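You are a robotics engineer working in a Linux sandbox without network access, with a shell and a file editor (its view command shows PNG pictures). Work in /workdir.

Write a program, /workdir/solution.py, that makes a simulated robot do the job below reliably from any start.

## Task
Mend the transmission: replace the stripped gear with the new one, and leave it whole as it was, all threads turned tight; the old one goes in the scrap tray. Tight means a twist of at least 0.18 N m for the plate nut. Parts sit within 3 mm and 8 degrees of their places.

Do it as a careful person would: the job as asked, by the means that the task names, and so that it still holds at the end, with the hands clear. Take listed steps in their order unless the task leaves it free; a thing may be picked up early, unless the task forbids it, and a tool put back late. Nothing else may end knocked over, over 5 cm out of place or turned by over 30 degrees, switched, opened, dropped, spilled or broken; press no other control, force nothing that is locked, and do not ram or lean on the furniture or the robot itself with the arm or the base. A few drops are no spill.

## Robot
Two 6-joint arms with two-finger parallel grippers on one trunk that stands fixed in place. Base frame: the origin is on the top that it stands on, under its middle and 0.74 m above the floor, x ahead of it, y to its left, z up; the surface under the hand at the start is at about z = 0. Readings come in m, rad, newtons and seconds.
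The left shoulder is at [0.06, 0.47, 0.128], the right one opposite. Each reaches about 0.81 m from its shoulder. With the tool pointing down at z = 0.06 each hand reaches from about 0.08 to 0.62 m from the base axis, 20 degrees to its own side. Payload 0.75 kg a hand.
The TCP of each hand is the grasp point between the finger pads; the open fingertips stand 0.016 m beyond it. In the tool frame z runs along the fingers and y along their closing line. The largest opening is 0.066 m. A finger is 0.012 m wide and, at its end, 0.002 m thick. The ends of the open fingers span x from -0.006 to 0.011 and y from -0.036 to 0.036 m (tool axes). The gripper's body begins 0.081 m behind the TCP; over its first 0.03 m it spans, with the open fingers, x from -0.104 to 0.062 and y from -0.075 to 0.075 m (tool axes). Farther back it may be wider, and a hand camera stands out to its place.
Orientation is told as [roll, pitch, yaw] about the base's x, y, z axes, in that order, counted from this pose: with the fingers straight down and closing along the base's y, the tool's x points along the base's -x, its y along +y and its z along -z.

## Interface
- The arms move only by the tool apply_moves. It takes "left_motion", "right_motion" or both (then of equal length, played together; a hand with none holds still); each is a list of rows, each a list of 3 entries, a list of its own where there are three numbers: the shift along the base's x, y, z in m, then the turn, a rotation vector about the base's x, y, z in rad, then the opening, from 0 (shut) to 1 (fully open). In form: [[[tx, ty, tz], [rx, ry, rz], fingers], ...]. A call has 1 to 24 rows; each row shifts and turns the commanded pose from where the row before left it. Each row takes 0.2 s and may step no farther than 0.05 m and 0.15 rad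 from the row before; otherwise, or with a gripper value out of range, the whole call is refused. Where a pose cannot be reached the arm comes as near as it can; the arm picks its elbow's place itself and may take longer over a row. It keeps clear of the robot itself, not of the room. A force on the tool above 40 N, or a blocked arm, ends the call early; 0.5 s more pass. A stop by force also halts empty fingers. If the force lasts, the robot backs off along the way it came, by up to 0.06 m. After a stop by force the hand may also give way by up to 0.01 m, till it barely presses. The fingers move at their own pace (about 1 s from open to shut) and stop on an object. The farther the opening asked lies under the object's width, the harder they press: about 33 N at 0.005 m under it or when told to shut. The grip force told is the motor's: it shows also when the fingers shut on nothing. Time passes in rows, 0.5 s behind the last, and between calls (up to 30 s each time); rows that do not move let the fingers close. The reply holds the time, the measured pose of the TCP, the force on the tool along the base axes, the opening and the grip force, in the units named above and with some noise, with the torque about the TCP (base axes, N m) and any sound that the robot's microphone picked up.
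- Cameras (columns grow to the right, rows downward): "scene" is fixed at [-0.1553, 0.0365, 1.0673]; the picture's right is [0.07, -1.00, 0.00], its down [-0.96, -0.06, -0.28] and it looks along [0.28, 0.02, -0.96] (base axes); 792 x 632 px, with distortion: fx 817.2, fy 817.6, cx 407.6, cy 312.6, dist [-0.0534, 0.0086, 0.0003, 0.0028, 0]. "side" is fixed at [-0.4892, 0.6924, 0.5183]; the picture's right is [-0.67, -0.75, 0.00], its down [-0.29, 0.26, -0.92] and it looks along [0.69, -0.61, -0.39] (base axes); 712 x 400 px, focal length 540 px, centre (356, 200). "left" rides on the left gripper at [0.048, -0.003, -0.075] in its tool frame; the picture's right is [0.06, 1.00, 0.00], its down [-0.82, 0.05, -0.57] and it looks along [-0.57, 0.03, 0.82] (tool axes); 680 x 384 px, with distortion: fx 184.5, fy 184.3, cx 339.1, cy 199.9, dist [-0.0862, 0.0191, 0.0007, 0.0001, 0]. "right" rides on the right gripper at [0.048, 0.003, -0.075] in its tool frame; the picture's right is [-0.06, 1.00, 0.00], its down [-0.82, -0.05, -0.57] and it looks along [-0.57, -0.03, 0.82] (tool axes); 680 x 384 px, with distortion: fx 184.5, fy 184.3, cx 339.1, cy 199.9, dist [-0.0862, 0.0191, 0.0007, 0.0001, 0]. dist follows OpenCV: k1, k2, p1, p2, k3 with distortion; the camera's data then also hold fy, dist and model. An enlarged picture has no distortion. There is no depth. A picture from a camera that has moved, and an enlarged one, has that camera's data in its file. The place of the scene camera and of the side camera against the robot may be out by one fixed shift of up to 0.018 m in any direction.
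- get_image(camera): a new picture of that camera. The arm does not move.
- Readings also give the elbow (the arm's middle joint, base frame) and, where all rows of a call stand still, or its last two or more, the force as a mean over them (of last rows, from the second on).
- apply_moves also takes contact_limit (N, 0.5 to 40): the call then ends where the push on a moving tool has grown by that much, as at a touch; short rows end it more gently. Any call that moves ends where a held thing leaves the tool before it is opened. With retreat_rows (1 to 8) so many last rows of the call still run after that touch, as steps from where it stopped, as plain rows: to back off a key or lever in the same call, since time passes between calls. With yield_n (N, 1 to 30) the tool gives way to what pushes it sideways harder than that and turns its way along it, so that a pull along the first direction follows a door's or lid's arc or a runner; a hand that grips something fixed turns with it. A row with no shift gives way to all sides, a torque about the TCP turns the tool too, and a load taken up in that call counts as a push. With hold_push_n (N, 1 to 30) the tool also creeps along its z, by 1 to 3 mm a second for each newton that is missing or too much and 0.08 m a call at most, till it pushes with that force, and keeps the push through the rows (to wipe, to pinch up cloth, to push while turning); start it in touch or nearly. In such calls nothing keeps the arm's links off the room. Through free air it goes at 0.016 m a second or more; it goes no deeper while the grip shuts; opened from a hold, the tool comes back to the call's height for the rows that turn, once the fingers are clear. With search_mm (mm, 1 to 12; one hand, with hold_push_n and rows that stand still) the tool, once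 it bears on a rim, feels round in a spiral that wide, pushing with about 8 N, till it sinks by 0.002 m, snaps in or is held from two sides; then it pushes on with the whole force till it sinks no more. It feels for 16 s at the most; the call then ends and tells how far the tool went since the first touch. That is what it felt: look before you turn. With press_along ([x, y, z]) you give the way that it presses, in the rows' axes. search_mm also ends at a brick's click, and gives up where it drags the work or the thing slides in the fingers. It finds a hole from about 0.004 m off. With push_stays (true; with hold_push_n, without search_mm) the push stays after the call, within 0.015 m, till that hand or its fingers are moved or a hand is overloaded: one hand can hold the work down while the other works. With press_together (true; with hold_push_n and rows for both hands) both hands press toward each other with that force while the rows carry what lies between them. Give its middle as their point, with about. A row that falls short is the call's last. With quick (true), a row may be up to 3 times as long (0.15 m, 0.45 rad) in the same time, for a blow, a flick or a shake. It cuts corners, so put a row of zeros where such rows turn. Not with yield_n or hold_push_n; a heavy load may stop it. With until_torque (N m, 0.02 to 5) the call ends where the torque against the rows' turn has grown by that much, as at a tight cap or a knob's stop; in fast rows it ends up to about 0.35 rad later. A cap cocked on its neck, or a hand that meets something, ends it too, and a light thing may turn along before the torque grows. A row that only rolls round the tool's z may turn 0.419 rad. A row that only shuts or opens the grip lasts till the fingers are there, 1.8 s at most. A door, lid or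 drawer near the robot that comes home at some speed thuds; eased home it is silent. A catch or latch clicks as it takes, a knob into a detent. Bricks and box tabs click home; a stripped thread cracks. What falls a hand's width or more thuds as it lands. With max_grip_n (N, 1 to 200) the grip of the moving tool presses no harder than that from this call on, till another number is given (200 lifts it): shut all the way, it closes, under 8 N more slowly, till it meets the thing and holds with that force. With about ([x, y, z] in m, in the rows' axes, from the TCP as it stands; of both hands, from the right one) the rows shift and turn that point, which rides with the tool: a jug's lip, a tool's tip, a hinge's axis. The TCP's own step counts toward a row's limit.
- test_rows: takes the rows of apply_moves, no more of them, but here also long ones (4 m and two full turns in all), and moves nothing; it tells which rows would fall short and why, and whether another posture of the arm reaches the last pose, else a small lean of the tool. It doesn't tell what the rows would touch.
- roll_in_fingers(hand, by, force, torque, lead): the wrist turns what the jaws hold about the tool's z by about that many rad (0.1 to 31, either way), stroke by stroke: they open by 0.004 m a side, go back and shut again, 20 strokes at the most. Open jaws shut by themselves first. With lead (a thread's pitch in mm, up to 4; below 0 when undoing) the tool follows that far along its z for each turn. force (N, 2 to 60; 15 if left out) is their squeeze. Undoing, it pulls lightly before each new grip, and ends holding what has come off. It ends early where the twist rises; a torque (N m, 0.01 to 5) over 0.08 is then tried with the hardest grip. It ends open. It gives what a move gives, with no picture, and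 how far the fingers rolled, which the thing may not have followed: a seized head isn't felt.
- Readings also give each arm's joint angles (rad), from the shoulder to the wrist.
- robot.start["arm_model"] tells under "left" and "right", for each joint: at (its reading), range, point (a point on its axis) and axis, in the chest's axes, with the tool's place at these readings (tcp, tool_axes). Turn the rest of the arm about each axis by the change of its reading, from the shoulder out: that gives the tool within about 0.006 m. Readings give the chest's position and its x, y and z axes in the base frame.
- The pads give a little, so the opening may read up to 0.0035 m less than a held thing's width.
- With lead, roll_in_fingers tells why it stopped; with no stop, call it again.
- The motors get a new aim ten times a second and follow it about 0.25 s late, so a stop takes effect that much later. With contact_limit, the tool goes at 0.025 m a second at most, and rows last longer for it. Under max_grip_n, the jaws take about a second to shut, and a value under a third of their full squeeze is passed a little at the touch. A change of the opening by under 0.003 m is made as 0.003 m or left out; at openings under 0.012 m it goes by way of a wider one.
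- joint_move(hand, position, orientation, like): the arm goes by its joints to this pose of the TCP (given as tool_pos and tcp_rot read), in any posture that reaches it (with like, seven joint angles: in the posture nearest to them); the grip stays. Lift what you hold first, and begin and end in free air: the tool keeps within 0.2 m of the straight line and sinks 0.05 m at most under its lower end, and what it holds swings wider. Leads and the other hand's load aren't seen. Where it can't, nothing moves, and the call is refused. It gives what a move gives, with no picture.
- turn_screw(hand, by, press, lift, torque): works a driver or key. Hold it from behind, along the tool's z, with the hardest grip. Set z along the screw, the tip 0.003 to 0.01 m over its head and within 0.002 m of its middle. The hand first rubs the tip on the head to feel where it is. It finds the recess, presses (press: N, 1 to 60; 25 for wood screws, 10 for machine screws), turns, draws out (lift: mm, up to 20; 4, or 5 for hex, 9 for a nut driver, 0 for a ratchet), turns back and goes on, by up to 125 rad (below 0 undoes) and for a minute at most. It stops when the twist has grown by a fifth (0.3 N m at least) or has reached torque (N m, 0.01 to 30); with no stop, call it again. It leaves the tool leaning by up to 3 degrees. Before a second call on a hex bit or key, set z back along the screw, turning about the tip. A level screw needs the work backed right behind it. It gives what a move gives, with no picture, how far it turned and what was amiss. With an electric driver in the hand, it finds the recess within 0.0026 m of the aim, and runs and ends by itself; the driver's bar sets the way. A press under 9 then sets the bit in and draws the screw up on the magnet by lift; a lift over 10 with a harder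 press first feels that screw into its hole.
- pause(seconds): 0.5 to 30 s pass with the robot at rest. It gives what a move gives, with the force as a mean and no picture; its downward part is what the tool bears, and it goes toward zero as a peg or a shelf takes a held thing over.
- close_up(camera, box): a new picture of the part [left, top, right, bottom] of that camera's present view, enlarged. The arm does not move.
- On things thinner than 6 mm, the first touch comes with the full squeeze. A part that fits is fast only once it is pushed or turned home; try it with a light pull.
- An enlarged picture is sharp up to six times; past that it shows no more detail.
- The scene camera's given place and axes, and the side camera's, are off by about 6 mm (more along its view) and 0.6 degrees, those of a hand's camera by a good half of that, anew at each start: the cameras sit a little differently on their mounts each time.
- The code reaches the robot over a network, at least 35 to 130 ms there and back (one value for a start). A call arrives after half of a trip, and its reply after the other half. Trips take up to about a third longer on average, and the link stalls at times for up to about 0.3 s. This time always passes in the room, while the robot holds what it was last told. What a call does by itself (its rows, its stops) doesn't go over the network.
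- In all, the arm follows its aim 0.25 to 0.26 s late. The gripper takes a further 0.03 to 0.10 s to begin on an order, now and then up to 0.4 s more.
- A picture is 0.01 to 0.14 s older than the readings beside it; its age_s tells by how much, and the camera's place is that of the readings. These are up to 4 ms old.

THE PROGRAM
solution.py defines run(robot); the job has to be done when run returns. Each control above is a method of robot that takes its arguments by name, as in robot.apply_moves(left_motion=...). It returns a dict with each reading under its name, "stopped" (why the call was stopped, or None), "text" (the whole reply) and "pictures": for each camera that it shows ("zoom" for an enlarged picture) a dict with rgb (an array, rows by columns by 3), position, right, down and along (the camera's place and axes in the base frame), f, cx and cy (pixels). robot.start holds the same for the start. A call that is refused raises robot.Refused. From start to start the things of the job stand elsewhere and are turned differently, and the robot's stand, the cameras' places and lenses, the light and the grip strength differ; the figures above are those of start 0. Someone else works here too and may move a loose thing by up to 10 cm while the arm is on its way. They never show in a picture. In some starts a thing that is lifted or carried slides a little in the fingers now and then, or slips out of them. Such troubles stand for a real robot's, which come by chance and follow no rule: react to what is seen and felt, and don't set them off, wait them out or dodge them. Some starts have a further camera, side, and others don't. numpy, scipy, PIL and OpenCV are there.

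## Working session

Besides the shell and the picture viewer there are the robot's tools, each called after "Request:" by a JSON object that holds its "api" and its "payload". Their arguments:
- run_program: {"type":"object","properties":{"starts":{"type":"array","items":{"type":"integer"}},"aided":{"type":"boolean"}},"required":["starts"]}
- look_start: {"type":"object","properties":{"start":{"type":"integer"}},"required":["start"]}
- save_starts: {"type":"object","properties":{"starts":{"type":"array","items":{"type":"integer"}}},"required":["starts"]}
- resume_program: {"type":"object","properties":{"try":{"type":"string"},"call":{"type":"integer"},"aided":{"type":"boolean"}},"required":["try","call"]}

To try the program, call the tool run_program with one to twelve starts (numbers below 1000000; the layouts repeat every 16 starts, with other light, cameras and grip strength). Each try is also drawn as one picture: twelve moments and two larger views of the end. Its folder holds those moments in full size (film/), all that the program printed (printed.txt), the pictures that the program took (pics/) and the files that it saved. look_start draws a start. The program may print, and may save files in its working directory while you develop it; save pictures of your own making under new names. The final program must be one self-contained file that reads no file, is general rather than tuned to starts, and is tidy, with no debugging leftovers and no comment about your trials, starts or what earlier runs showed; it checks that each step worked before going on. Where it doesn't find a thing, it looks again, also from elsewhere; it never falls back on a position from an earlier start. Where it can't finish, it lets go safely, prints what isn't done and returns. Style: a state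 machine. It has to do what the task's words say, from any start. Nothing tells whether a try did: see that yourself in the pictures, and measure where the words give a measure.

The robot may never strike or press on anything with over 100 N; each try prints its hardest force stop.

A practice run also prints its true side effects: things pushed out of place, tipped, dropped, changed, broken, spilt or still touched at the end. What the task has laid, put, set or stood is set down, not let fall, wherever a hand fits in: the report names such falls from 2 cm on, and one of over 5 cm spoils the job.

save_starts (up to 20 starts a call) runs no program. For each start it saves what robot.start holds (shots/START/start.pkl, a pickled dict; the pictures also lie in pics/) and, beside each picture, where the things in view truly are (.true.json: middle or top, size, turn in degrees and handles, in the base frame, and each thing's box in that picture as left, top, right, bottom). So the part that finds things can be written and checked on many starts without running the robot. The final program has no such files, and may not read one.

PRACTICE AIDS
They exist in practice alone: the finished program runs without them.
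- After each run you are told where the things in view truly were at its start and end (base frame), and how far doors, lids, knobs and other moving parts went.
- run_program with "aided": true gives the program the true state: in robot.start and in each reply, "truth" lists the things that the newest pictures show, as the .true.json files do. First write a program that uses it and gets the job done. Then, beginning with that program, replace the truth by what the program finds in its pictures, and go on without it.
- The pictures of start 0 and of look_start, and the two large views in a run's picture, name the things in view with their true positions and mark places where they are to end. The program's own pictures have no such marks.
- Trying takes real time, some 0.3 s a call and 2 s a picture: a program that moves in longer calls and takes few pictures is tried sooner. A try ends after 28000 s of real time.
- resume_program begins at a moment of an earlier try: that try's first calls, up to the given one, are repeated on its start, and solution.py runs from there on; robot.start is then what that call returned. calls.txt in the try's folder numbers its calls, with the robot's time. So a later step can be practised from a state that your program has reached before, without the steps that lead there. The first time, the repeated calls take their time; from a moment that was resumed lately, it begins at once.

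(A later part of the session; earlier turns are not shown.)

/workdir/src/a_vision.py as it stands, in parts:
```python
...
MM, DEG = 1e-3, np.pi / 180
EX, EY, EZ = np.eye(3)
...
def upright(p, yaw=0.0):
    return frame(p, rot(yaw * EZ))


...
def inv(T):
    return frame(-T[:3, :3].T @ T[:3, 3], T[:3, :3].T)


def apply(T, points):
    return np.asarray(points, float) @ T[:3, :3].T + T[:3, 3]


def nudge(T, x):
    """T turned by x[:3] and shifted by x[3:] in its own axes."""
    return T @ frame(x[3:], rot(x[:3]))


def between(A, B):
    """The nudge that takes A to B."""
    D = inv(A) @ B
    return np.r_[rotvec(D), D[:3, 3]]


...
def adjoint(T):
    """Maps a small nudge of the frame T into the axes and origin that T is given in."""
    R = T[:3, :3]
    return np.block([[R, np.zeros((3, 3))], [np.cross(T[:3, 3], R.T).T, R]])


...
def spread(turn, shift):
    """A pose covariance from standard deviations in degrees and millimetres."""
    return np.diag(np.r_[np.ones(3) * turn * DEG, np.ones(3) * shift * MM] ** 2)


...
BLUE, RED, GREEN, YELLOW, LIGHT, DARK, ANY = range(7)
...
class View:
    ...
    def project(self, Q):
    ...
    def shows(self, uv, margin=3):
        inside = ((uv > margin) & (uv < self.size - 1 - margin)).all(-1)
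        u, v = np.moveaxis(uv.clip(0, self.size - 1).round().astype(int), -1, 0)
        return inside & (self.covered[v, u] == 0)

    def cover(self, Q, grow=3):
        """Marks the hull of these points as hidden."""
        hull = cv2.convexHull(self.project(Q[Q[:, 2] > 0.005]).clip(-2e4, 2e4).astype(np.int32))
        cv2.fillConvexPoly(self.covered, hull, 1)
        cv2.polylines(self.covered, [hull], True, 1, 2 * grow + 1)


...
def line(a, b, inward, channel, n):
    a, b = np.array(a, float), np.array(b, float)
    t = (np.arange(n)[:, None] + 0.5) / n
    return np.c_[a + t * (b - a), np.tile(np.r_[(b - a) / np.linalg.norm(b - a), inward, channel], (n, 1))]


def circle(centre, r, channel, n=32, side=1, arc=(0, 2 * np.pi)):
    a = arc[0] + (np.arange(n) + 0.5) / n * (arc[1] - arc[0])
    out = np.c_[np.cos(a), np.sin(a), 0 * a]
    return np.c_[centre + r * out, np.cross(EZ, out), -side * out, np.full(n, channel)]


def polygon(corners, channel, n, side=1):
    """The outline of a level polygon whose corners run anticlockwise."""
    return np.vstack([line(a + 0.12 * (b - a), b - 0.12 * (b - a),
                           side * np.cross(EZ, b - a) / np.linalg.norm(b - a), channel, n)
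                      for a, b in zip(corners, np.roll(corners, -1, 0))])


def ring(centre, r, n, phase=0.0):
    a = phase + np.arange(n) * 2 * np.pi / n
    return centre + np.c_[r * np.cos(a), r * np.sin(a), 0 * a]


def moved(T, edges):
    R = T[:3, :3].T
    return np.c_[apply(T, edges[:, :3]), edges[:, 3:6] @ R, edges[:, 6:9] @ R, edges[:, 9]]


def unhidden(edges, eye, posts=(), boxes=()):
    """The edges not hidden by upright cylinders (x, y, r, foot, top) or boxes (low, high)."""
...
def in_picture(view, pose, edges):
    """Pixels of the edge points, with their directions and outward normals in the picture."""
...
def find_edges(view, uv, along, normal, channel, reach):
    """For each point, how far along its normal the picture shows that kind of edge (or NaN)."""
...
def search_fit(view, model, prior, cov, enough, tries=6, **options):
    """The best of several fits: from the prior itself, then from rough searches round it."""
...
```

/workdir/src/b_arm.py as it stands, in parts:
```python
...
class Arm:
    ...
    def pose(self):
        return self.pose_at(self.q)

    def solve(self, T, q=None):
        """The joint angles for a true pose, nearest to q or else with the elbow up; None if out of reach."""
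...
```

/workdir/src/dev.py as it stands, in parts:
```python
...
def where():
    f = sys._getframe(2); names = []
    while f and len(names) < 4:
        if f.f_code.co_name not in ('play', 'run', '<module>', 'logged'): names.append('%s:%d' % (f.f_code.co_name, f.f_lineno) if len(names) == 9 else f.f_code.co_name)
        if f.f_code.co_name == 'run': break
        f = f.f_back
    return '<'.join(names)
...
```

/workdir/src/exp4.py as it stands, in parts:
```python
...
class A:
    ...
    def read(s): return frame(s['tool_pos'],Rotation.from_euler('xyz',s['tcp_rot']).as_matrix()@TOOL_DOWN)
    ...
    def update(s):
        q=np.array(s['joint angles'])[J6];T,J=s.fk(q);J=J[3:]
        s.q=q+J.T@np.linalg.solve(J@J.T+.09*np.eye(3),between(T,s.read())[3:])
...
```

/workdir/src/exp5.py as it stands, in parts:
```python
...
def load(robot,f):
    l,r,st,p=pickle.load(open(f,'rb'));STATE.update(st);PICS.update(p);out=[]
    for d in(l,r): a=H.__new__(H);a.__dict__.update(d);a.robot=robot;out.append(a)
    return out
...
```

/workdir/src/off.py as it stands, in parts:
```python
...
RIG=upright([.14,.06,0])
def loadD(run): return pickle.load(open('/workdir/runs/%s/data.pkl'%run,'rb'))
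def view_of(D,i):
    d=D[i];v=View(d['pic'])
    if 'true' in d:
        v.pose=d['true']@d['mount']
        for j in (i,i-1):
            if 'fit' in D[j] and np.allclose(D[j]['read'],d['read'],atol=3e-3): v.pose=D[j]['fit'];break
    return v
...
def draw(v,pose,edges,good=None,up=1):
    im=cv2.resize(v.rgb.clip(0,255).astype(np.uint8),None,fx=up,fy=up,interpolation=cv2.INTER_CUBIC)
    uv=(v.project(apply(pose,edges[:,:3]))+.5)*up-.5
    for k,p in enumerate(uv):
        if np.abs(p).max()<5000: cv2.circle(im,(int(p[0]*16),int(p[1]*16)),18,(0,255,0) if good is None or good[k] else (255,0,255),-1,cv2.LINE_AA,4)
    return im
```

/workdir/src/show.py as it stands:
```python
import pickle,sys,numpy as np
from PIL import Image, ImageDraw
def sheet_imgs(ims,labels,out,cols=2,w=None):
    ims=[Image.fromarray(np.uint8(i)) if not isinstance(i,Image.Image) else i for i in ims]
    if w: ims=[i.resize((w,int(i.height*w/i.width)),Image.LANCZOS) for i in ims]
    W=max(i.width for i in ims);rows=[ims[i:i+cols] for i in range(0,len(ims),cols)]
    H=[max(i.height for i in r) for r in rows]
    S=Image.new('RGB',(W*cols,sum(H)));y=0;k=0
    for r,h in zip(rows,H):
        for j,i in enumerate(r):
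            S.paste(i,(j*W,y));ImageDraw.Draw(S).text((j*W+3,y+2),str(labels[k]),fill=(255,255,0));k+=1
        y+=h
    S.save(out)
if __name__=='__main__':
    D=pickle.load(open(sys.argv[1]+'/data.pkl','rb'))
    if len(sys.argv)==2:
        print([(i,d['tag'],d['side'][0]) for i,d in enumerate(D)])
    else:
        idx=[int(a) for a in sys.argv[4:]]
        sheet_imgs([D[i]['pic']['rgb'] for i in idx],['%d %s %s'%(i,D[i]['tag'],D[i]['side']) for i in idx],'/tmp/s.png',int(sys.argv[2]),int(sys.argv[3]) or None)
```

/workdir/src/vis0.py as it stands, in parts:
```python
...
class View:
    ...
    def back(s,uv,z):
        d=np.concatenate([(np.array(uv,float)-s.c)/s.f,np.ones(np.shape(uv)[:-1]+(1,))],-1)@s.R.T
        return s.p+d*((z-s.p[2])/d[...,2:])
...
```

View /tmp/s.png

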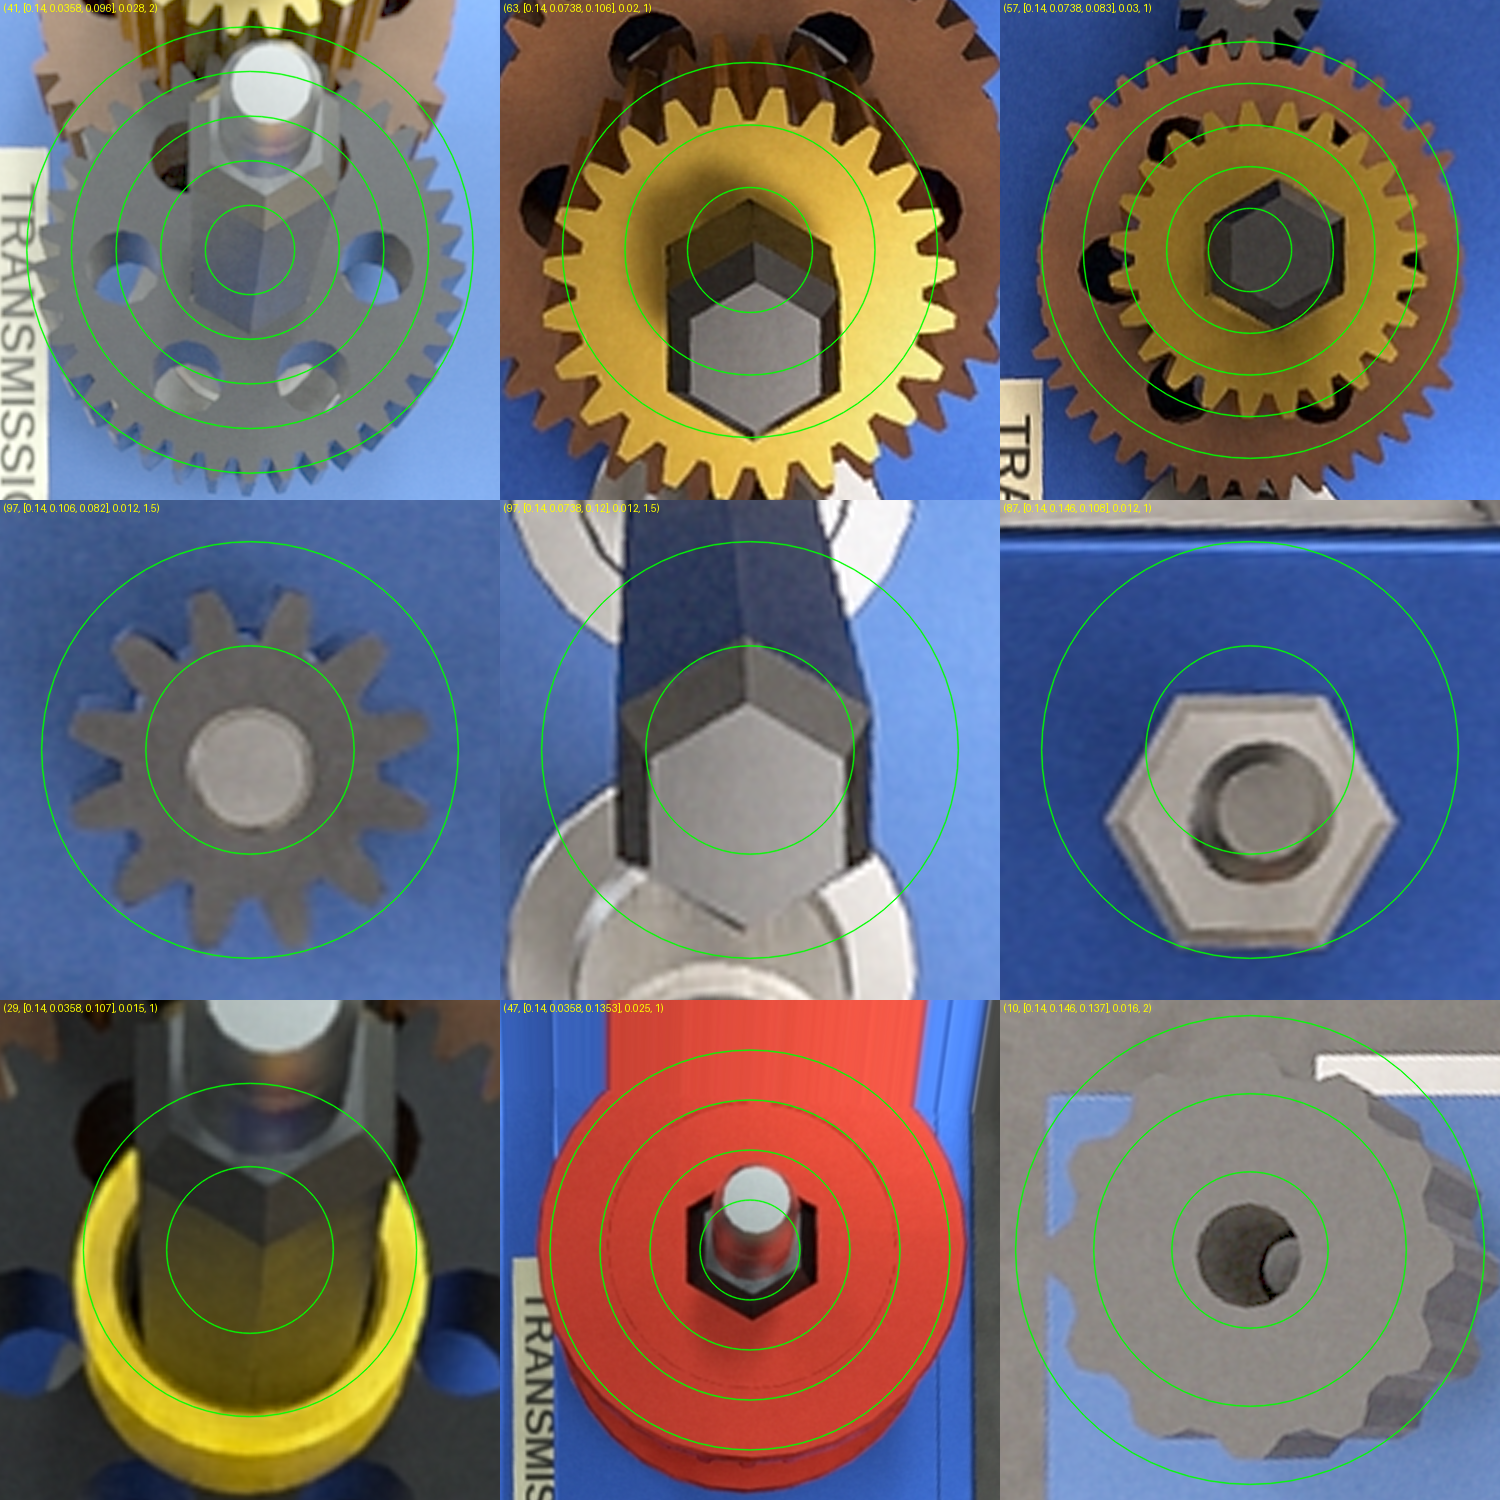

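```bash
cd /workdir; cat >> src/off.py <<'E'
from scipy.optimize import least_squares
def finger_hull(w,s,x0=.0025):
    A=np.array([x0+.005,s*w/2,.016]);B=A-[.01,0,0];C=A+[0,s*.002,0]
    return np.array([A,B,C,C+.08*np.array([.192,s*.466,-1]),B+.08*np.array([-.354,0,-1]),B+.08*np.array([-.354,s*.466,-1])])
def covered(v,d):
    if 'mount' in d:
        for k in(-1,1): v.cover(apply(inv(d['mount']),finger_hull(d['w'],k)),6)
    return v
def bundle(items,P,fixed=(),reaches=(6,5,4,3,2,2),weak=.003):
    """items: dict(view,pose(model in cam),model(P,eye)->({name:edges},posts,boxes),cov)"""
    names=[k for k in P if k not in fixed];P=dict(P);P0=dict(P)
    for it in items: it['prior']=it['pose'].copy()
    for reach in reaches:
        Hs=np.zeros((len(names),)*2);gs=np.zeros(len(names));back=[];stats={}
        for it in items:
            v=it['view'];eye=inv(it['pose'])[:3,3];G,posts,boxes=it['model'](P,eye)
            E=np.vstack(list(G.values()));lab=np.concatenate([[k]*len(e) for k,e in G.items()]);E=np.c_[E,np.arange(len(E))]
            E=unhidden(E,eye,posts,boxes);uv,al,n=in_picture(v,it['pose'],E);seen=v.shows(uv);E,uv,al,n=E[seen],uv[seen],al[seen],n[seen]
            off=find_edges(v,uv,al,n,E[:,9].astype(int),reach);ok=~np.isnan(off);idx=E[:,10].astype(int);tg=uv+np.nan_to_num(off)[:,None]*n
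            def res(Pq,pose): return ((v.project(apply(pose,np.vstack(list(it['model'](Pq,eye)[0].values()))[idx,:3]))-tg)*n).sum(1)
            r=res(P,it['pose']);w=ok*(1+(r/(.35*reach))**2)**-2*it.get('weight',1)
            Jp=np.array([(res({**P,k:P[k]+1e-6},it['pose'])-r)/1e-6 for k in names]).T
            Jc=np.array([(res(P,nudge(it['pose'],1e-6*e))-r)/1e-6 for e in np.eye(6)]).T
            K=np.linalg.inv(it['cov']);A=Jc.T@(w[:,None]*Jc)+K;B=Jc.T@(w[:,None]*Jp);a=Jc.T@(w*r)+K@between(it['prior'],it['pose'])
            Ai=np.linalg.inv(A);Hs+=Jp.T@(w[:,None]*Jp)-B.T@Ai@B;gs+=Jp.T@(w*r)-B.T@Ai@a;back.append((Ai,B,a))
            it['E'],it['good']=E,ok&(np.abs(r)<.7)
            for k in G: stats.setdefault(k,[]).append(np.where(ok,r,np.nan)[lab[idx]==k])
        sc=np.array([.3 if k.startswith('a') else weak for k in names]);Hs+=np.diag(1/sc**2);gs+=np.array([P[k]-P0[k] for k in names])/sc**2
        dp=-np.linalg.solve(Hs,gs)
        for k,x in zip(names,dp): P[k]+=x
        for it,(Ai,B,a) in zip(items,back): it['pose']=nudge(it['pose'],-Ai@(a+B@dp))
    sd=np.sqrt(np.diag(np.linalg.inv(Hs)))
    print('  '.join('%s %.2f±%.2f'%((k,P[k]/DEG,s/DEG) if k.startswith('a') else (k,P[k]*1e3,s*1e3)) for k,s in zip(names,sd)))
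    for k,rs in stats.items():
        r=np.concatenate(rs)
        if len(r): print('   %-12s n %4d found %.2f good %.2f med %.2f'%(k,len(r),np.mean(~np.isnan(r)),np.mean(np.abs(r)<.7),np.nanmedian(r)))
    return P
def teeth(c,n,tip,root,wt,wr,phase,ch,side=1,k=1):
    a=phase+np.arange(n)*2*np.pi/n;E=[]
    for t in a:
        T=upright(c,t);p=[np.array(x) for x in([root,-wr,0],[tip,-wt,0],[tip,wt,0],[root,wr,0])]
        for i in(0,1,2):
            u,w=p[i],p[i+1];E.append(moved(T,line(u,w,side*np.cross(EZ,w-u)/np.linalg.norm(w-u),ch,1)))
    return np.vstack(E)
def rounded_side(eye,a,b,out,top,bottom,r,ch,n):
    # silhouette of a slab's rounded side from a to b (xy), facing out
    a,b=np.array([*a,0.]),np.array([*b,0.]);d=(eye-a)@out
    z=top-r if d<0 else bottom+r;nrm=np.array([eye[2]-z,-(d+r)]);nrm/=np.linalg.norm(nrm)
    s=out*r*(nrm[0]-1)+EZ*(z+r*nrm[1])
    return line(a+s,b+s,-out,ch,n)
E
cat > src/fit4.py <<'E'
exec(open('/workdir/src/off.py').read())
D=loadD('010_start1');A=loadD('009_start1')
P=dict(bx=.037,by=.101,bz=.0665,bb=.0575,br=.0015,px=.022,py=.1,pz=.117,ym=.0138,yo=-.0243,yp=.0468,ys=.086,zs=.108,rs=.0066,rs2=.007,zst=.127,rst=.0022,
 zm=.083,rm=.0089,am=15*DEG,zmp=.0835,rmp=.0028,rf=.0142,zf=.068,lx0=-.0342,lx1=-.026,ly0=-.06,ly1=.0002,zl=.0668,
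 zt=.123,rt=.0055,at=90*DEG,zo=.148,ro=.003,rb=.0142,rb2=.0118,rb3=.0076,zb=.1175,rh=.0036,
 zpul=.1353,rpul=.0212,rk=.011,zk=.151,zn=.1373,rn=.00307,zsl=.084,rsl=.0095,
 zpin=.106,rpin=.0165,apin=97.5*DEG,wpin=.0004,zog=.096,rog=.0241,aog=90*DEG,hog=.0146,hrog=.0039,zg=.083,hg=.0163,hrg=.0039,zsp=.107,rsp=.0104)
def mk(d):
    st=d['state']
    def model(P,eye):
        G={};posts=[];boxes=[];g=lambda k:P[k]
        bx,by=P['bx'],P['by']
        for s in(-1,1):
            G['baseX%d'%s]=rounded_side(eye,[s*bx,-.096],[s*bx,.096],s*EX,P['bz'],P['bb'],P['br'],BLUE,50)
            G['baseY%d'%s]=rounded_side(eye,[-.033,s*by],[.033,s*by],s*EY,P['bz'],P['bb'],P['br'],BLUE,20)
        G['label']=polygon(np.array([[P['lx0'],P['ly0'],P['zl']],[P['lx1'],P['ly0'],P['zl']],[P['lx1'],P['ly1'],P['zl']],[P['lx0'],P['ly1'],P['zl']]]),BLUE,10,-1)
        if st['plate']:
            px,py,pz=P['px'],P['py'],P['pz']
            G['plateX']=np.vstack([line([s*px,-.098,pz],[s*px,.098,pz],-s*EX,ANY,50) for s in(-1,1)])
            G['plateY']=np.vstack([line([-.02,s*py,pz],[.02,s*py,pz],-s*EY,ANY,14) for s in(-1,1)])
            for k in('ym','yo'):
                c=[0,P[k],P['zb']];G['ring'+k]=circle(c,P['rb'],BLUE,side=-1);G['red'+k]=circle(c,P['rb2'],RED);G['bore'+k]=circle(c,P['rb3'],RED,side=-1)
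            boxes=[(np.array([-.0215,-.0995,.108]),np.array([.0215,.0995,.1165]))]
            for s in(-1,1):
                if not st['nut1' if s>0 else 'nut_1']: G['hole%d'%s]=circle([0,s*P['ys'],pz],P['rh'],BLUE,12,side=-1)
        else:
            G['motor']=teeth([0,P['yp'],P['zm']],12,P['rm'],.0062,.0005,.0011,P['am'],BLUE,-1)
            G['pin']=circle([0,P['yp'],P['zmp']],P['rmp'],LIGHT,12)
            for k in('ym','yo'): G['flange'+k]=circle([0,P[k],P['zf']],P['rf'],BLUE,side=-1)
            for s in(-1,1): G['stand%d'%s]=polygon(ring([0,s*P['ys'],P['zs']],P['rs'],6),LIGHT,4)
        for s in(-1,1):
            posts+=[(0,s*.086,.0062,.066,.107),(0,s*.086,.003,.108,.126)]
            if st['nut1' if s>0 else 'nut_1']:G['nut%d'%s]=circle([0,s*P['ys'],P['zn']],P['rn'],DARK,10);posts+=[(0,s*.086,.0135,.117,.136)]
            else: G['stud%d'%s]=circle([0,s*P['ys'],P['zst']],P['rst'],ANY,10)
        G['tip']=polygon(ring([0,P['ym'],P['zt']],P['rt'],6,P['at']),ANY,4)
        posts+=[(0,.0138,.0073,.068,.12),(0,-.0243,.0073,.068,.133),(0,-.0243,.004,.13,.147),(0,-.0243,.0095,.068,.083)]
        if st['keeper']:G['keeper']=circle([0,P['yo'],P['zk']],P['rk'],GREEN,16);posts+=[(0,-.024,.0102,.135,.150)]
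        else: G['stub']=circle([0,P['yo'],P['zo']],P['ro'],ANY,12)
        if st['pulley']:G['pulley']=circle([0,P['yo'],P['zpul']],P['rpul'],RED);posts+=[(0,-.024,.0205,.117,.1345)]
        if st.get('pinion',1):
            posts+=[(0,.0138,.015,.083,.105)]
            if not st['plate']:G['pinion']=teeth([0,P['ym'],P['zpin']],24,P['rpin'],.0137,P['wpin'],.0012,P['apin'],YELLOW)
        if st.get('spacer',1): posts+=[(0,-.0243,.01,.096,.106)];G['spacer']=circle([0,P['yo'],P['zsp']],P['rsp'],YELLOW,20)
        if st.get('output',1):
            posts+=[(0,-.0243,.023,.084,.095)]
            if not st['plate']:G['output']=teeth([0,P['yo'],P['zog']],36,P['rog'],.0213,.0004,.0012,P['aog'],ANY)
        if st.get('old',1):
            posts+=[(0,.0138,.026,.07,.082)]
            if not st['plate']:G['gholes']=np.vstack([circle(c,P['hrg'],DARK,10) for c in ring([0,P['ym'],P['zg']],P['hg'],6)])
        return G,posts,boxes
    return model
items=[]
for S in(A,D):
  for i,d in enumerate(S):
    t=d['tag']
    if 'true' in d and (t.split()[0] in('survey','bare','open','half','empty') or 'above' in t):
        v=covered(view_of(S,i),d);pose=inv(v.pose)@RIG;items.append(dict(view=v,pose=pose,model=mk(d),cov=spread(1,2),tag='%d %s'%(i,t)))
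P=bundle(items,P,fixed=('ys','pz'),reaches=(8,6,5,4,3,2,2))
pickle.dump((P,[(i['tag'],i['pose']) for i in items]),open('/tmp/P.pkl','wb'))
sel=[i for i in items if i['tag'] in('17 open mid','87 empty mid','1 bare plate mid','55 half mid','93 empty mid','29 survey mid')]
sheet_imgs([draw(i['view'],i['pose'],i['E'],i['good']) for i in sel],[i['tag'] for i in sel],'/tmp/s.png',2)
E
time python3 src/fit4.py
```

```text
bx 37.08±0.05  by 104.67±0.08  bz 69.35±0.62  bb 61.82±1.04  br 6.81±0.86  px 21.84±0.02  py 99.86±0.05  ym 13.57±0.03  yo -24.51±0.04  yp 47.44±0.04  zs 107.55±0.14  rs 6.54±0.02  rs2 7.00±3.00  zst 128.07±0.14  rst 2.17±0.03  zm 82.77±0.17  rm 8.77±0.03  am 15.02±0.17  zmp 83.03±0.21  rmp 2.59±0.03  rf 15.22±0.02  zf 68.89±0.18  lx0 -33.97±0.03  lx1 -25.88±0.03  ly0 -60.25±0.04  ly1 -0.27±0.04  zl 67.43±0.13  zt 120.37±0.10  rt 5.45±0.02  at 89.99±0.74  zo 147.43±0.19  ro 3.02±0.03  rb 14.09±0.02  rb2 11.88±0.02  rb3 7.22±0.05  zb 117.56±0.10  rh 3.06±0.07  zpul 135.12±0.15  rpul 21.30±0.03  rk 11.38±0.04  zk 149.95±0.15  zn 137.31±0.17  rn 3.25±0.03  zsl 84.00±3.00  rsl 9.50±3.00  zpin 105.29±0.17  rpin 16.56±0.04  apin 96.70±0.13  wpin 1.10±0.07  zog 96.06±0.17  rog 24.12±0.04  aog 90.09±0.07  hog 14.60±3.00  hrog 3.90±3.00  zg 83.19±0.18  hg 16.49±0.06  hrg 3.83±0.04  zsp 110.17±0.38  rsp 10.16±0.07
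   baseX-1      n 2778 found 0.97 good 0.85 med 0.04
   baseY-1      n  641 found 0.93 good 0.68 med -0.15
   baseX1       n 2815 found 0.98 good 0.92 med 0.01
   baseY1       n  445 found 0.98 good 0.86 med 0.07
   label        n 2396 found 0.97 good 0.90 med 0.01
   plateX       n 1955 found 0.91 good 0.73 med 0.01
   plateY       n  299 found 0.98 good 0.83 med 0.01
   ringym       n  597 found 0.99 good 0.97 med 0.04
   redym        n  617 found 1.00 good 0.98 med 0.06
   boreym       n  153 found 0.84 good 0.35 med -0.56
   ringyo       n  220 found 1.00 good 1.00 med -0.03
   redyo        n  208 found 1.00 good 1.00 med -0.09
   boreyo       n   92 found 0.79 good 0.16 med 1.23
   nut-1        n  150 found 0.95 good 0.87 med 0.09
   nut1         n   94 found 0.97 good 0.89 med -0.07
   tip          n 1346 found 0.93 good 0.69 med 0.04
   keeper       n  227 found 0.98 good 0.63 med -0.11
   pulley       n  522 found 0.72 good 0.56 med 0.00
   spacer       n  169 found 0.80 good 0.30 med -0.06
   hole1        n   40 found 1.00 good 0.53 med -0.05
   stud1        n  228 found 0.94 good 0.57 med 0.04
   stub         n  384 found 0.87 good 0.36 med -0.06
   hole-1       n   30 found 1.00 good 1.00 med 0.02
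   stud-1       n  181 found 0.95 good 0.59 med 0.28
   motor        n 1215 found 0.86 good 0.69 med 0.25
   pin          n  411 found 0.95 good 0.75 med 0.02
   flangeym     n  357 found 1.00 good 0.85 med -0.01
   flangeyo     n  495 found 0.99 good 0.83 med 0.01
   stand-1      n  463 found 0.91 good 0.59 med -0.27
   stand1       n  453 found 0.95 good 0.52 med -0.07
   pinion       n 1513 found 0.67 good 0.26 med -0.29
   output       n 1368 found 0.90 good 0.53 med -0.24
   gholes       n  571 found 0.84 good 0.49 med -0.04
real	3m22.225s
user	3m59.344s
sys	0m1.039s
```

View /tmp/s.png

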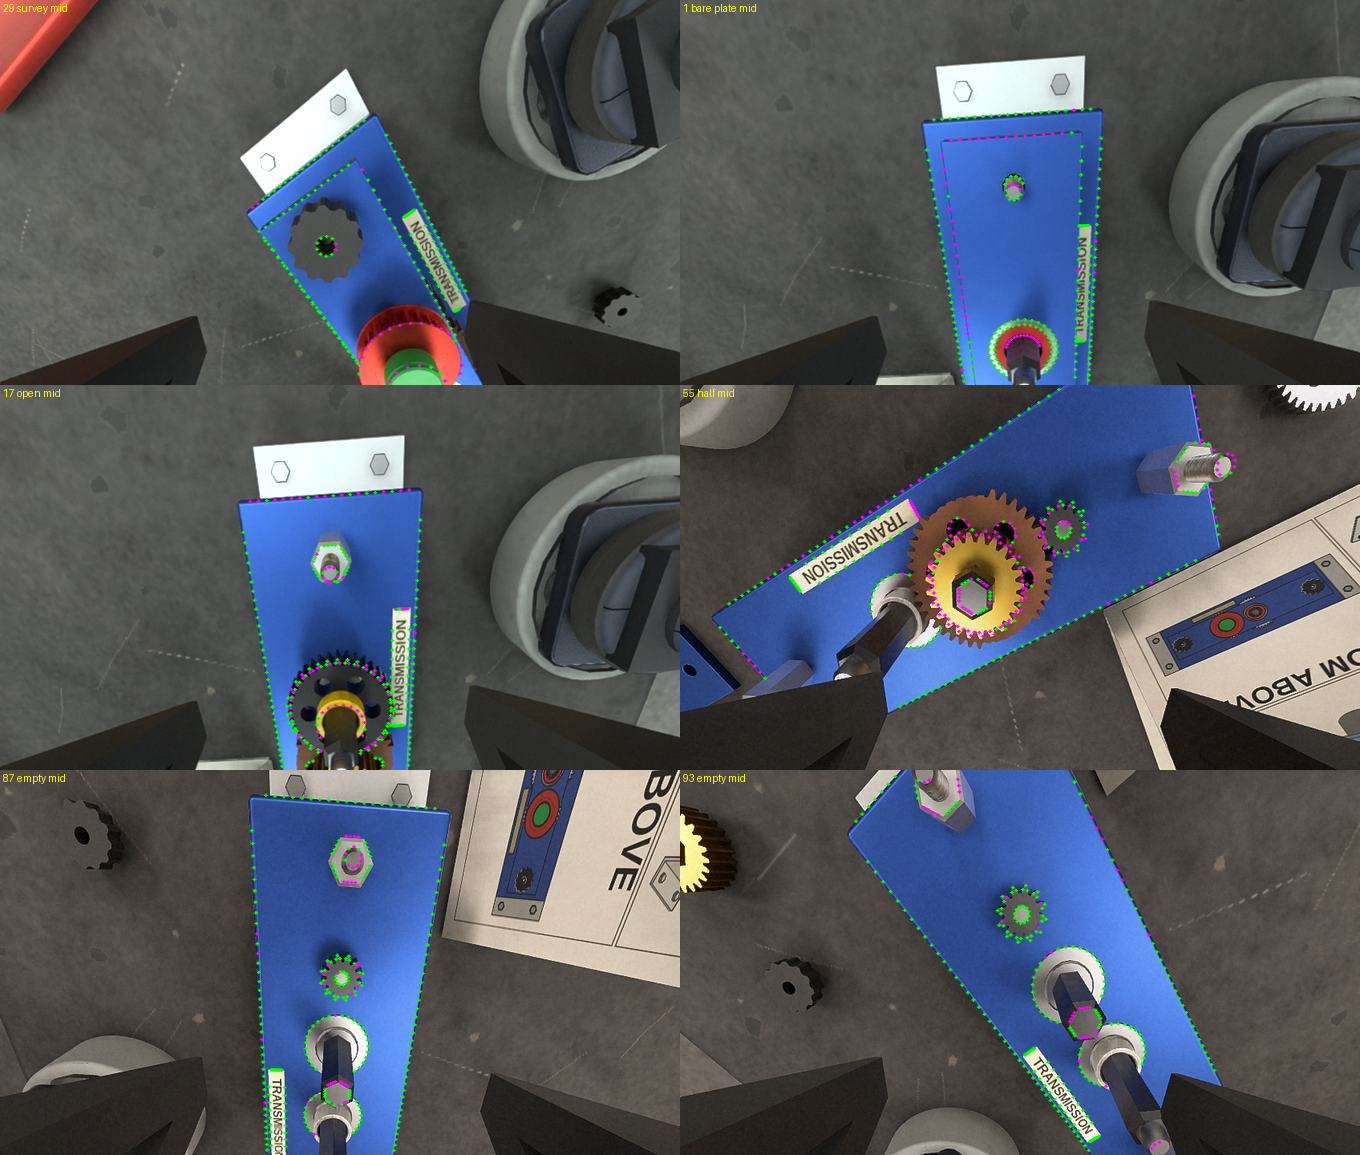

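```bash
cd /workdir; python3 - <<'E'
import re
s=open('src/off.py').read()
s=s.replace("""            Jp=np.array([(res({**P,k:P[k]+1e-6},it['pose'])-r)/1e-6 for k in names]).T
            Jc=np.array([(res(P,nudge(it['pose'],1e-6*e))-r)/1e-6 for e in np.eye(6)]).T
""","""            pts=lambda Pq:np.vstack(list(it['model'](Pq,eye)[0].values()))[:,:3]
            X0=pts(P)
            if 'dX' not in it: it['dX']=np.array([pts({**P,k:P[k]+1e-6})-X0 for k in names])
            rs=lambda X,pose:((v.project(apply(pose,X[...,idx,:]))-tg)*n).sum(-1)
            Jp=((rs(X0+it['dX'],it['pose'])-r)/1e-6).T
            Jc=np.array([(rs(X0,nudge(it['pose'],1e-6*e))-r)/1e-6 for e in np.eye(6)]).T
""").replace("for it in items: it['prior']=it['pose'].copy()","for it in items: it.setdefault('prior',it['pose'].copy());it.pop('dX',None)")
open('src/off.py','w').write(s)
s=open('src/fit4.py').read()
s=s.replace("def mk(d):","P.update(pickle.load(open('/tmp/P.pkl','rb'))[0]);P.update(br=.0015,bz=.0672,bb=.058,by=.1015,by2=.1015,ys2=.086,bx=.0365,wpin=.0004,apin=97.5*DEG,rb3=.0076,zsp=.107,rk=.011,zk=.151,rh=.0036,rsp=.0104,rs=.0069,zs=.107)\ndef mk(d):")
s=s.replace("s*P['ys']","YS[s]").replace("bx,by=P['bx'],P['by']","bx=P['bx'];YS={1:P['ys'],-1:-P['ys2']}").replace("        for s in(-1,1):\n            G['baseX","        for s in(-1,1):\n            by=P['by' if s>0 else 'by2']\n            G['baseX")
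s=s.replace("fixed=('ys','pz'),reaches=(8,6,5,4,3,2,2)","fixed=('pz','br','ym','yo','wpin'),reaches=(8,6,5,4,3,2,2,2,2)").replace("P.update(br","P.update(ym=.0136,yo=-.0245,br").replace("open('/tmp/P.pkl','wb')","open('/tmp/P2.pkl','wb')")
s=s.replace("YS[s],P['zs']],P['rs'],6),LIGHT,4)","YS[s],P['zs']],P['rs'],6),BLUE,4,-1)")
open('src/fit4.py','w').write(s)
E
time OMP_NUM_THREADS=1 python3 src/fit4.py
```

```text
bx 36.85±0.04  by 104.39±0.11  bz 65.57±0.17  bb 63.39±0.91  px 21.82±0.02  py 99.78±0.07  yp 47.70±0.04  ys 85.75±0.07  zs 107.31±0.14  rs 7.02±0.03  rs2 7.00±3.00  zst 128.42±0.13  rst 2.06±0.02  zm 82.72±0.17  rm 8.75±0.03  am 15.10±0.18  zmp 82.98±0.21  rmp 2.61±0.03  rf 15.23±0.02  zf 68.42±0.18  lx0 -33.98±0.03  lx1 -25.87±0.03  ly0 -60.19±0.05  ly1 -0.13±0.03  zl 67.12±0.13  zt 120.23±0.10  rt 5.42±0.02  at 89.97±0.66  zo 147.43±3.00  ro 3.02±3.00  rb 14.09±0.02  rb2 11.88±0.02  rb3 7.22±0.05  zb 117.50±0.10  rh 3.06±0.07  zpul 134.90±0.15  rpul 21.32±0.04  rk 11.37±0.04  zk 149.86±0.15  zn 137.43±0.17  rn 3.23±0.03  zsl 84.00±3.00  rsl 9.50±3.00  zpin 106.41±0.16  rpin 16.52±0.04  apin 96.74±0.13  zog 96.89±0.16  rog 24.00±0.04  aog 90.14±0.07  hog 14.60±3.00  hrog 3.90±3.00  zg 83.25±0.16  hg 16.49±0.05  hrg 3.92±0.03  zsp 112.10±0.39  rsp 9.97±0.07  by2 104.88±0.10  ys2 85.93±0.06
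   baseX-1      n 2776 found 0.97 good 0.87 med 0.04
   baseY-1      n  636 found 0.97 good 0.89 med -0.01
   baseX1       n 2649 found 0.99 good 0.92 med 0.01
   baseY1       n  445 found 0.99 good 0.88 med -0.03
   label        n 2394 found 0.97 good 0.92 med 0.02
   plateX       n 1955 found 0.91 good 0.73 med 0.00
   plateY       n  296 found 0.98 good 0.87 med -0.01
   ringym       n  596 found 0.99 good 0.97 med 0.05
   redym        n  616 found 1.00 good 0.96 med 0.07
   boreym       n  154 found 0.82 good 0.32 med -0.55
   ringyo       n  220 found 1.00 good 0.99 med -0.02
   redyo        n  208 found 1.00 good 1.00 med -0.05
   boreyo       n   92 found 0.78 good 0.14 med 1.19
   nut-1        n  150 found 0.95 good 0.87 med 0.09
   nut1         n   95 found 0.96 good 0.84 med -0.05
   tip          n 1348 found 0.92 good 0.80 med -0.01
   keeper       n  227 found 0.99 good 0.63 med -0.10
   pulley       n  526 found 0.74 good 0.57 med -0.01
   spacer       n  163 found 0.86 good 0.31 med -0.04
   hole1        n   38 found 1.00 good 0.61 med 0.08
   stud1        n  225 found 0.93 good 0.67 med -0.02
   hole-1       n   24 found 1.00 good 1.00 med 0.05
   stud-1       n  180 found 0.97 good 0.82 med 0.06
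   motor        n 1221 found 0.79 good 0.60 med 0.21
   pin          n  412 found 0.87 good 0.69 med 0.01
   flangeym     n  357 found 1.00 good 0.87 med -0.03
   flangeyo     n  493 found 0.99 good 0.83 med 0.01
   stand-1      n  473 found 0.82 good 0.61 med -0.00
   stand1       n  461 found 0.77 good 0.50 med 0.40
   pinion       n 1528 found 0.62 good 0.30 med -0.19
   output       n 1377 found 0.92 good 0.59 med -0.26
   gholes       n  578 found 0.82 good 0.58 med 0.04
real	0m36.175s
user	0m35.183s
sys	0m0.888s
```

View /tmp/s.png

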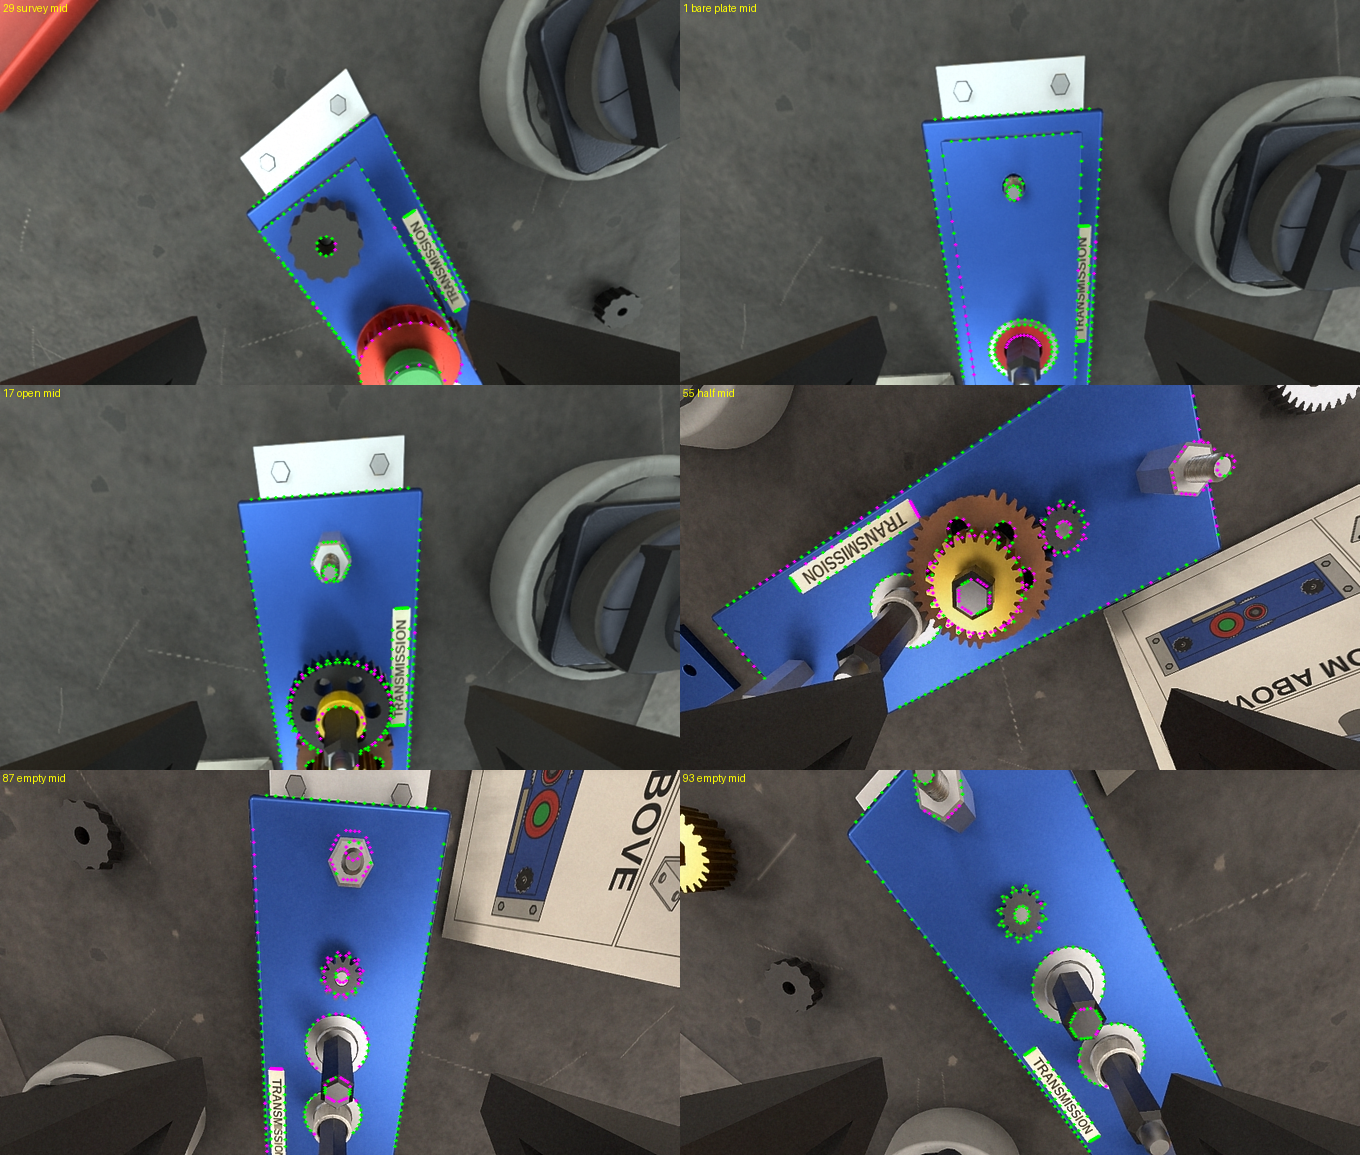

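```bash
cd /workdir; python3 - <<'E'
s=open('src/fit4.py').read()
s=s.replace("def mk(d):","P.update(pickle.load(open('/tmp/P2.pkl','rb'))[0]);P.update(by=.1046,by2=.1046,bz=.0668,bb=.06,zsp=.107,rsp=.0104,zpin=.106,zog=.096,yp=.047,zo=.1485,rb3=.0077)\ndef mk(d):")
s=s.replace("(0,-.0243,.004,.13,.147)","(0,-.0243,.003,.13,.145)").replace("open('/tmp/P2.pkl','wb')","open('/tmp/P3.pkl','wb')")
s=s.replace("P=bundle(","""def flat(it):
    def m(eye):
        G,posts,boxes=it['model'](P,eye);return unhidden(np.vstack([e for k,e in G.items() if k not in('pinion','output','spacer','gholes')]),eye,posts,boxes)
    return m
for it in items:
    B=adjoint(inv(it['pose']));f=search_fit(it['view'],flat(it),it['pose'],B@spread(1,2.5)@B.T,.95,4);it['pose']=f.pose;print(it['tag'],round(f.share,2),end='; ')
P=bundle(""").replace("reaches=(8,6,5,4,3,2,2,2,2)","reaches=(5,5,4,4,3,3,2,2,2,2)")
open('src/fit4.py','w').write(s)
E
time OMP_NUM_THREADS=1 python3 src/fit4.py
```

```text
1 survey 0.72; 2 survey mid 0.78; 3 survey 0.87; 4 survey mid 0.8; 5 survey 0.8; 6 survey mid 0.76; 7 survey 0.89; 8 survey mid 0.84; 9 nut1 above 0.86; 10 nut1 above zoom 0.82; 26 survey 0.76; 27 survey mid 0.74; 28 survey 0.85; 29 survey mid 0.89; 30 survey 0.77; 31 survey mid 0.78; 32 survey 0.86; 33 survey mid 0.89; 34 keeper above 0.78; 35 keeper above zoom 0.8; 46 pulley above 0.77; 47 pulley above zoom 0.73; 58 nut_1 above 0.87; 59 nut_1 above zoom 0.8; 0 bare plate 0.87; 1 bare plate mid 0.88; 2 bare plate 0.89; 3 bare plate mid 0.84; 4 plate above 0.79; 5 plate above zoom 0.78; 16 open 0.87; 17 open mid 0.95; 18 open 0.81; 19 open mid 0.68; 20 open 0.69; 21 open mid 0.65; 22 open 0.93; 23 open mid 0.86; 24 open 0.76; 25 open mid 0.64; 28 spacer above 0.77; 29 spacer above zoom 0.87; 40 output above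 0.81; 41 output above zoom 0.73; 52 half 0.8; 53 half mid 0.68; 54 half 0.78; 55 half mid 0.73; 56 half 0.69; 57 half mid 0.66; 58 half 0.83; 59 half mid 0.63; 60 half 0.81; 61 half mid 0.65; 62 pinion above 0.79; 63 pinion above zoom 0.67; 74 old above 0.79; 75 old above zoom 0.78; 86 empty 0.86; 87 empty mid 0.72; 88 empty 0.77; 89 empty mid 0.72; 90 empty 0.71; 91 empty mid 0.7; 92 empty 0.84; 93 empty mid 0.64; 94 empty 0.83; 95 empty mid 0.67; 96 empty 0.75; 97 empty mid 0.67; 98 empty 0.68; 99 empty mid 0.8; bx 36.92±0.04  by 104.85±0.09  bz 65.40±0.16  bb 64.04±0.89  px 21.81±0.02  py 99.78±0.06  yp 47.86±0.03  ys 85.81±0.05  zs 107.39±0.12  rs 7.06±0.02  rs2 7.00±3.00  zst 128.44±0.12  rst 2.02±0.02  zm 82.72±0.15  rm 8.79±0.02  am 14.84±0.16  zmp 83.08±0.17  rmp 2.58±0.02  rf 15.27±0.02  zf 68.03±0.17  lx0 -34.02±0.03  lx1 -25.91±0.03  ly0 -60.13±0.05  ly1 -0.02±0.03  zl 67.05±0.12  zt 120.34±0.10  rt 5.40±0.01  at 90.04±0.57  zo 146.07±0.12  ro 3.01±0.02  rb 14.08±0.02  rb2 11.88±0.02  rb3 7.21±0.05  zb 117.58±0.09  rh 3.08±0.07  zpul 134.93±0.14  rpul 21.32±0.04  rk 11.40±0.04  zk 149.82±0.15  zn 137.30±0.16  rn 3.24±0.03  zsl 84.00±3.00  rsl 9.50±3.00  zpin 107.29±0.12  rpin 16.42±0.03  apin 97.31±0.09  zog 97.03±0.13  rog 24.01±0.03  aog 90.02±0.06  hog 14.60±3.00  hrog 3.90±3.00  zg 83.40±0.14  hg 16.49±0.04  hrg 3.97±0.02  zsp 107.05±0.31  rsp 10.60±0.04  by2 104.90±0.09  ys2 85.97±0.05
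   baseX-1      n 2777 found 0.97 good 0.86 med 0.01
   baseY-1      n  658 found 0.99 good 0.92 med 0.00
   baseX1       n 2804 found 0.98 good 0.93 med 0.01
   baseY1       n  450 found 0.98 good 0.89 med -0.03
   label        n 2392 found 1.00 good 0.98 med 0.01
   plateX       n 1956 found 0.91 good 0.74 med -0.03
   plateY       n  297 found 0.98 good 0.91 med -0.04
   ringym       n  600 found 0.99 good 0.97 med 0.02
   redym        n  618 found 1.00 good 0.95 med 0.08
   boreym       n  147 found 0.83 good 0.30 med -0.53
   ringyo       n  220 found 1.00 good 0.98 med -0.01
   redyo        n  212 found 1.00 good 1.00 med -0.09
   boreyo       n   92 found 0.79 good 0.13 med 1.37
   nut-1        n  150 found 0.95 good 0.87 med 0.10
   nut1         n   95 found 0.96 good 0.91 med -0.07
   tip          n 1348 found 0.99 good 0.93 med -0.01
   keeper       n  227 found 0.99 good 0.63 med -0.06
   pulley       n  524 found 0.74 good 0.56 med 0.01
   spacer       n  168 found 0.83 good 0.72 med -0.06
   hole1        n   42 found 1.00 good 0.60 med -0.20
   stud1        n  229 found 0.97 good 0.91 med 0.04
   stub         n  385 found 1.00 good 0.94 med -0.01
   hole-1       n   30 found 1.00 good 1.00 med -0.00
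   stud-1       n  180 found 1.00 good 0.98 med -0.06
   motor        n 1227 found 0.90 good 0.79 med 0.28
   pin          n  413 found 1.00 good 0.87 med -0.01
   flangeym     n  358 found 1.00 good 0.91 med -0.00
   flangeyo     n  481 found 0.99 good 0.88 med 0.03
   stand-1      n  467 found 0.83 good 0.73 med 0.02
   stand1       n  469 found 0.85 good 0.83 med 0.01
   pinion       n 1570 found 0.77 good 0.53 med -0.20
   output       n 1397 found 0.99 good 0.76 med -0.35
   gholes       n  583 found 0.94 good 0.87 med 0.02
real	2m13.733s
user	2m11.935s
sys	0m1.587s
```

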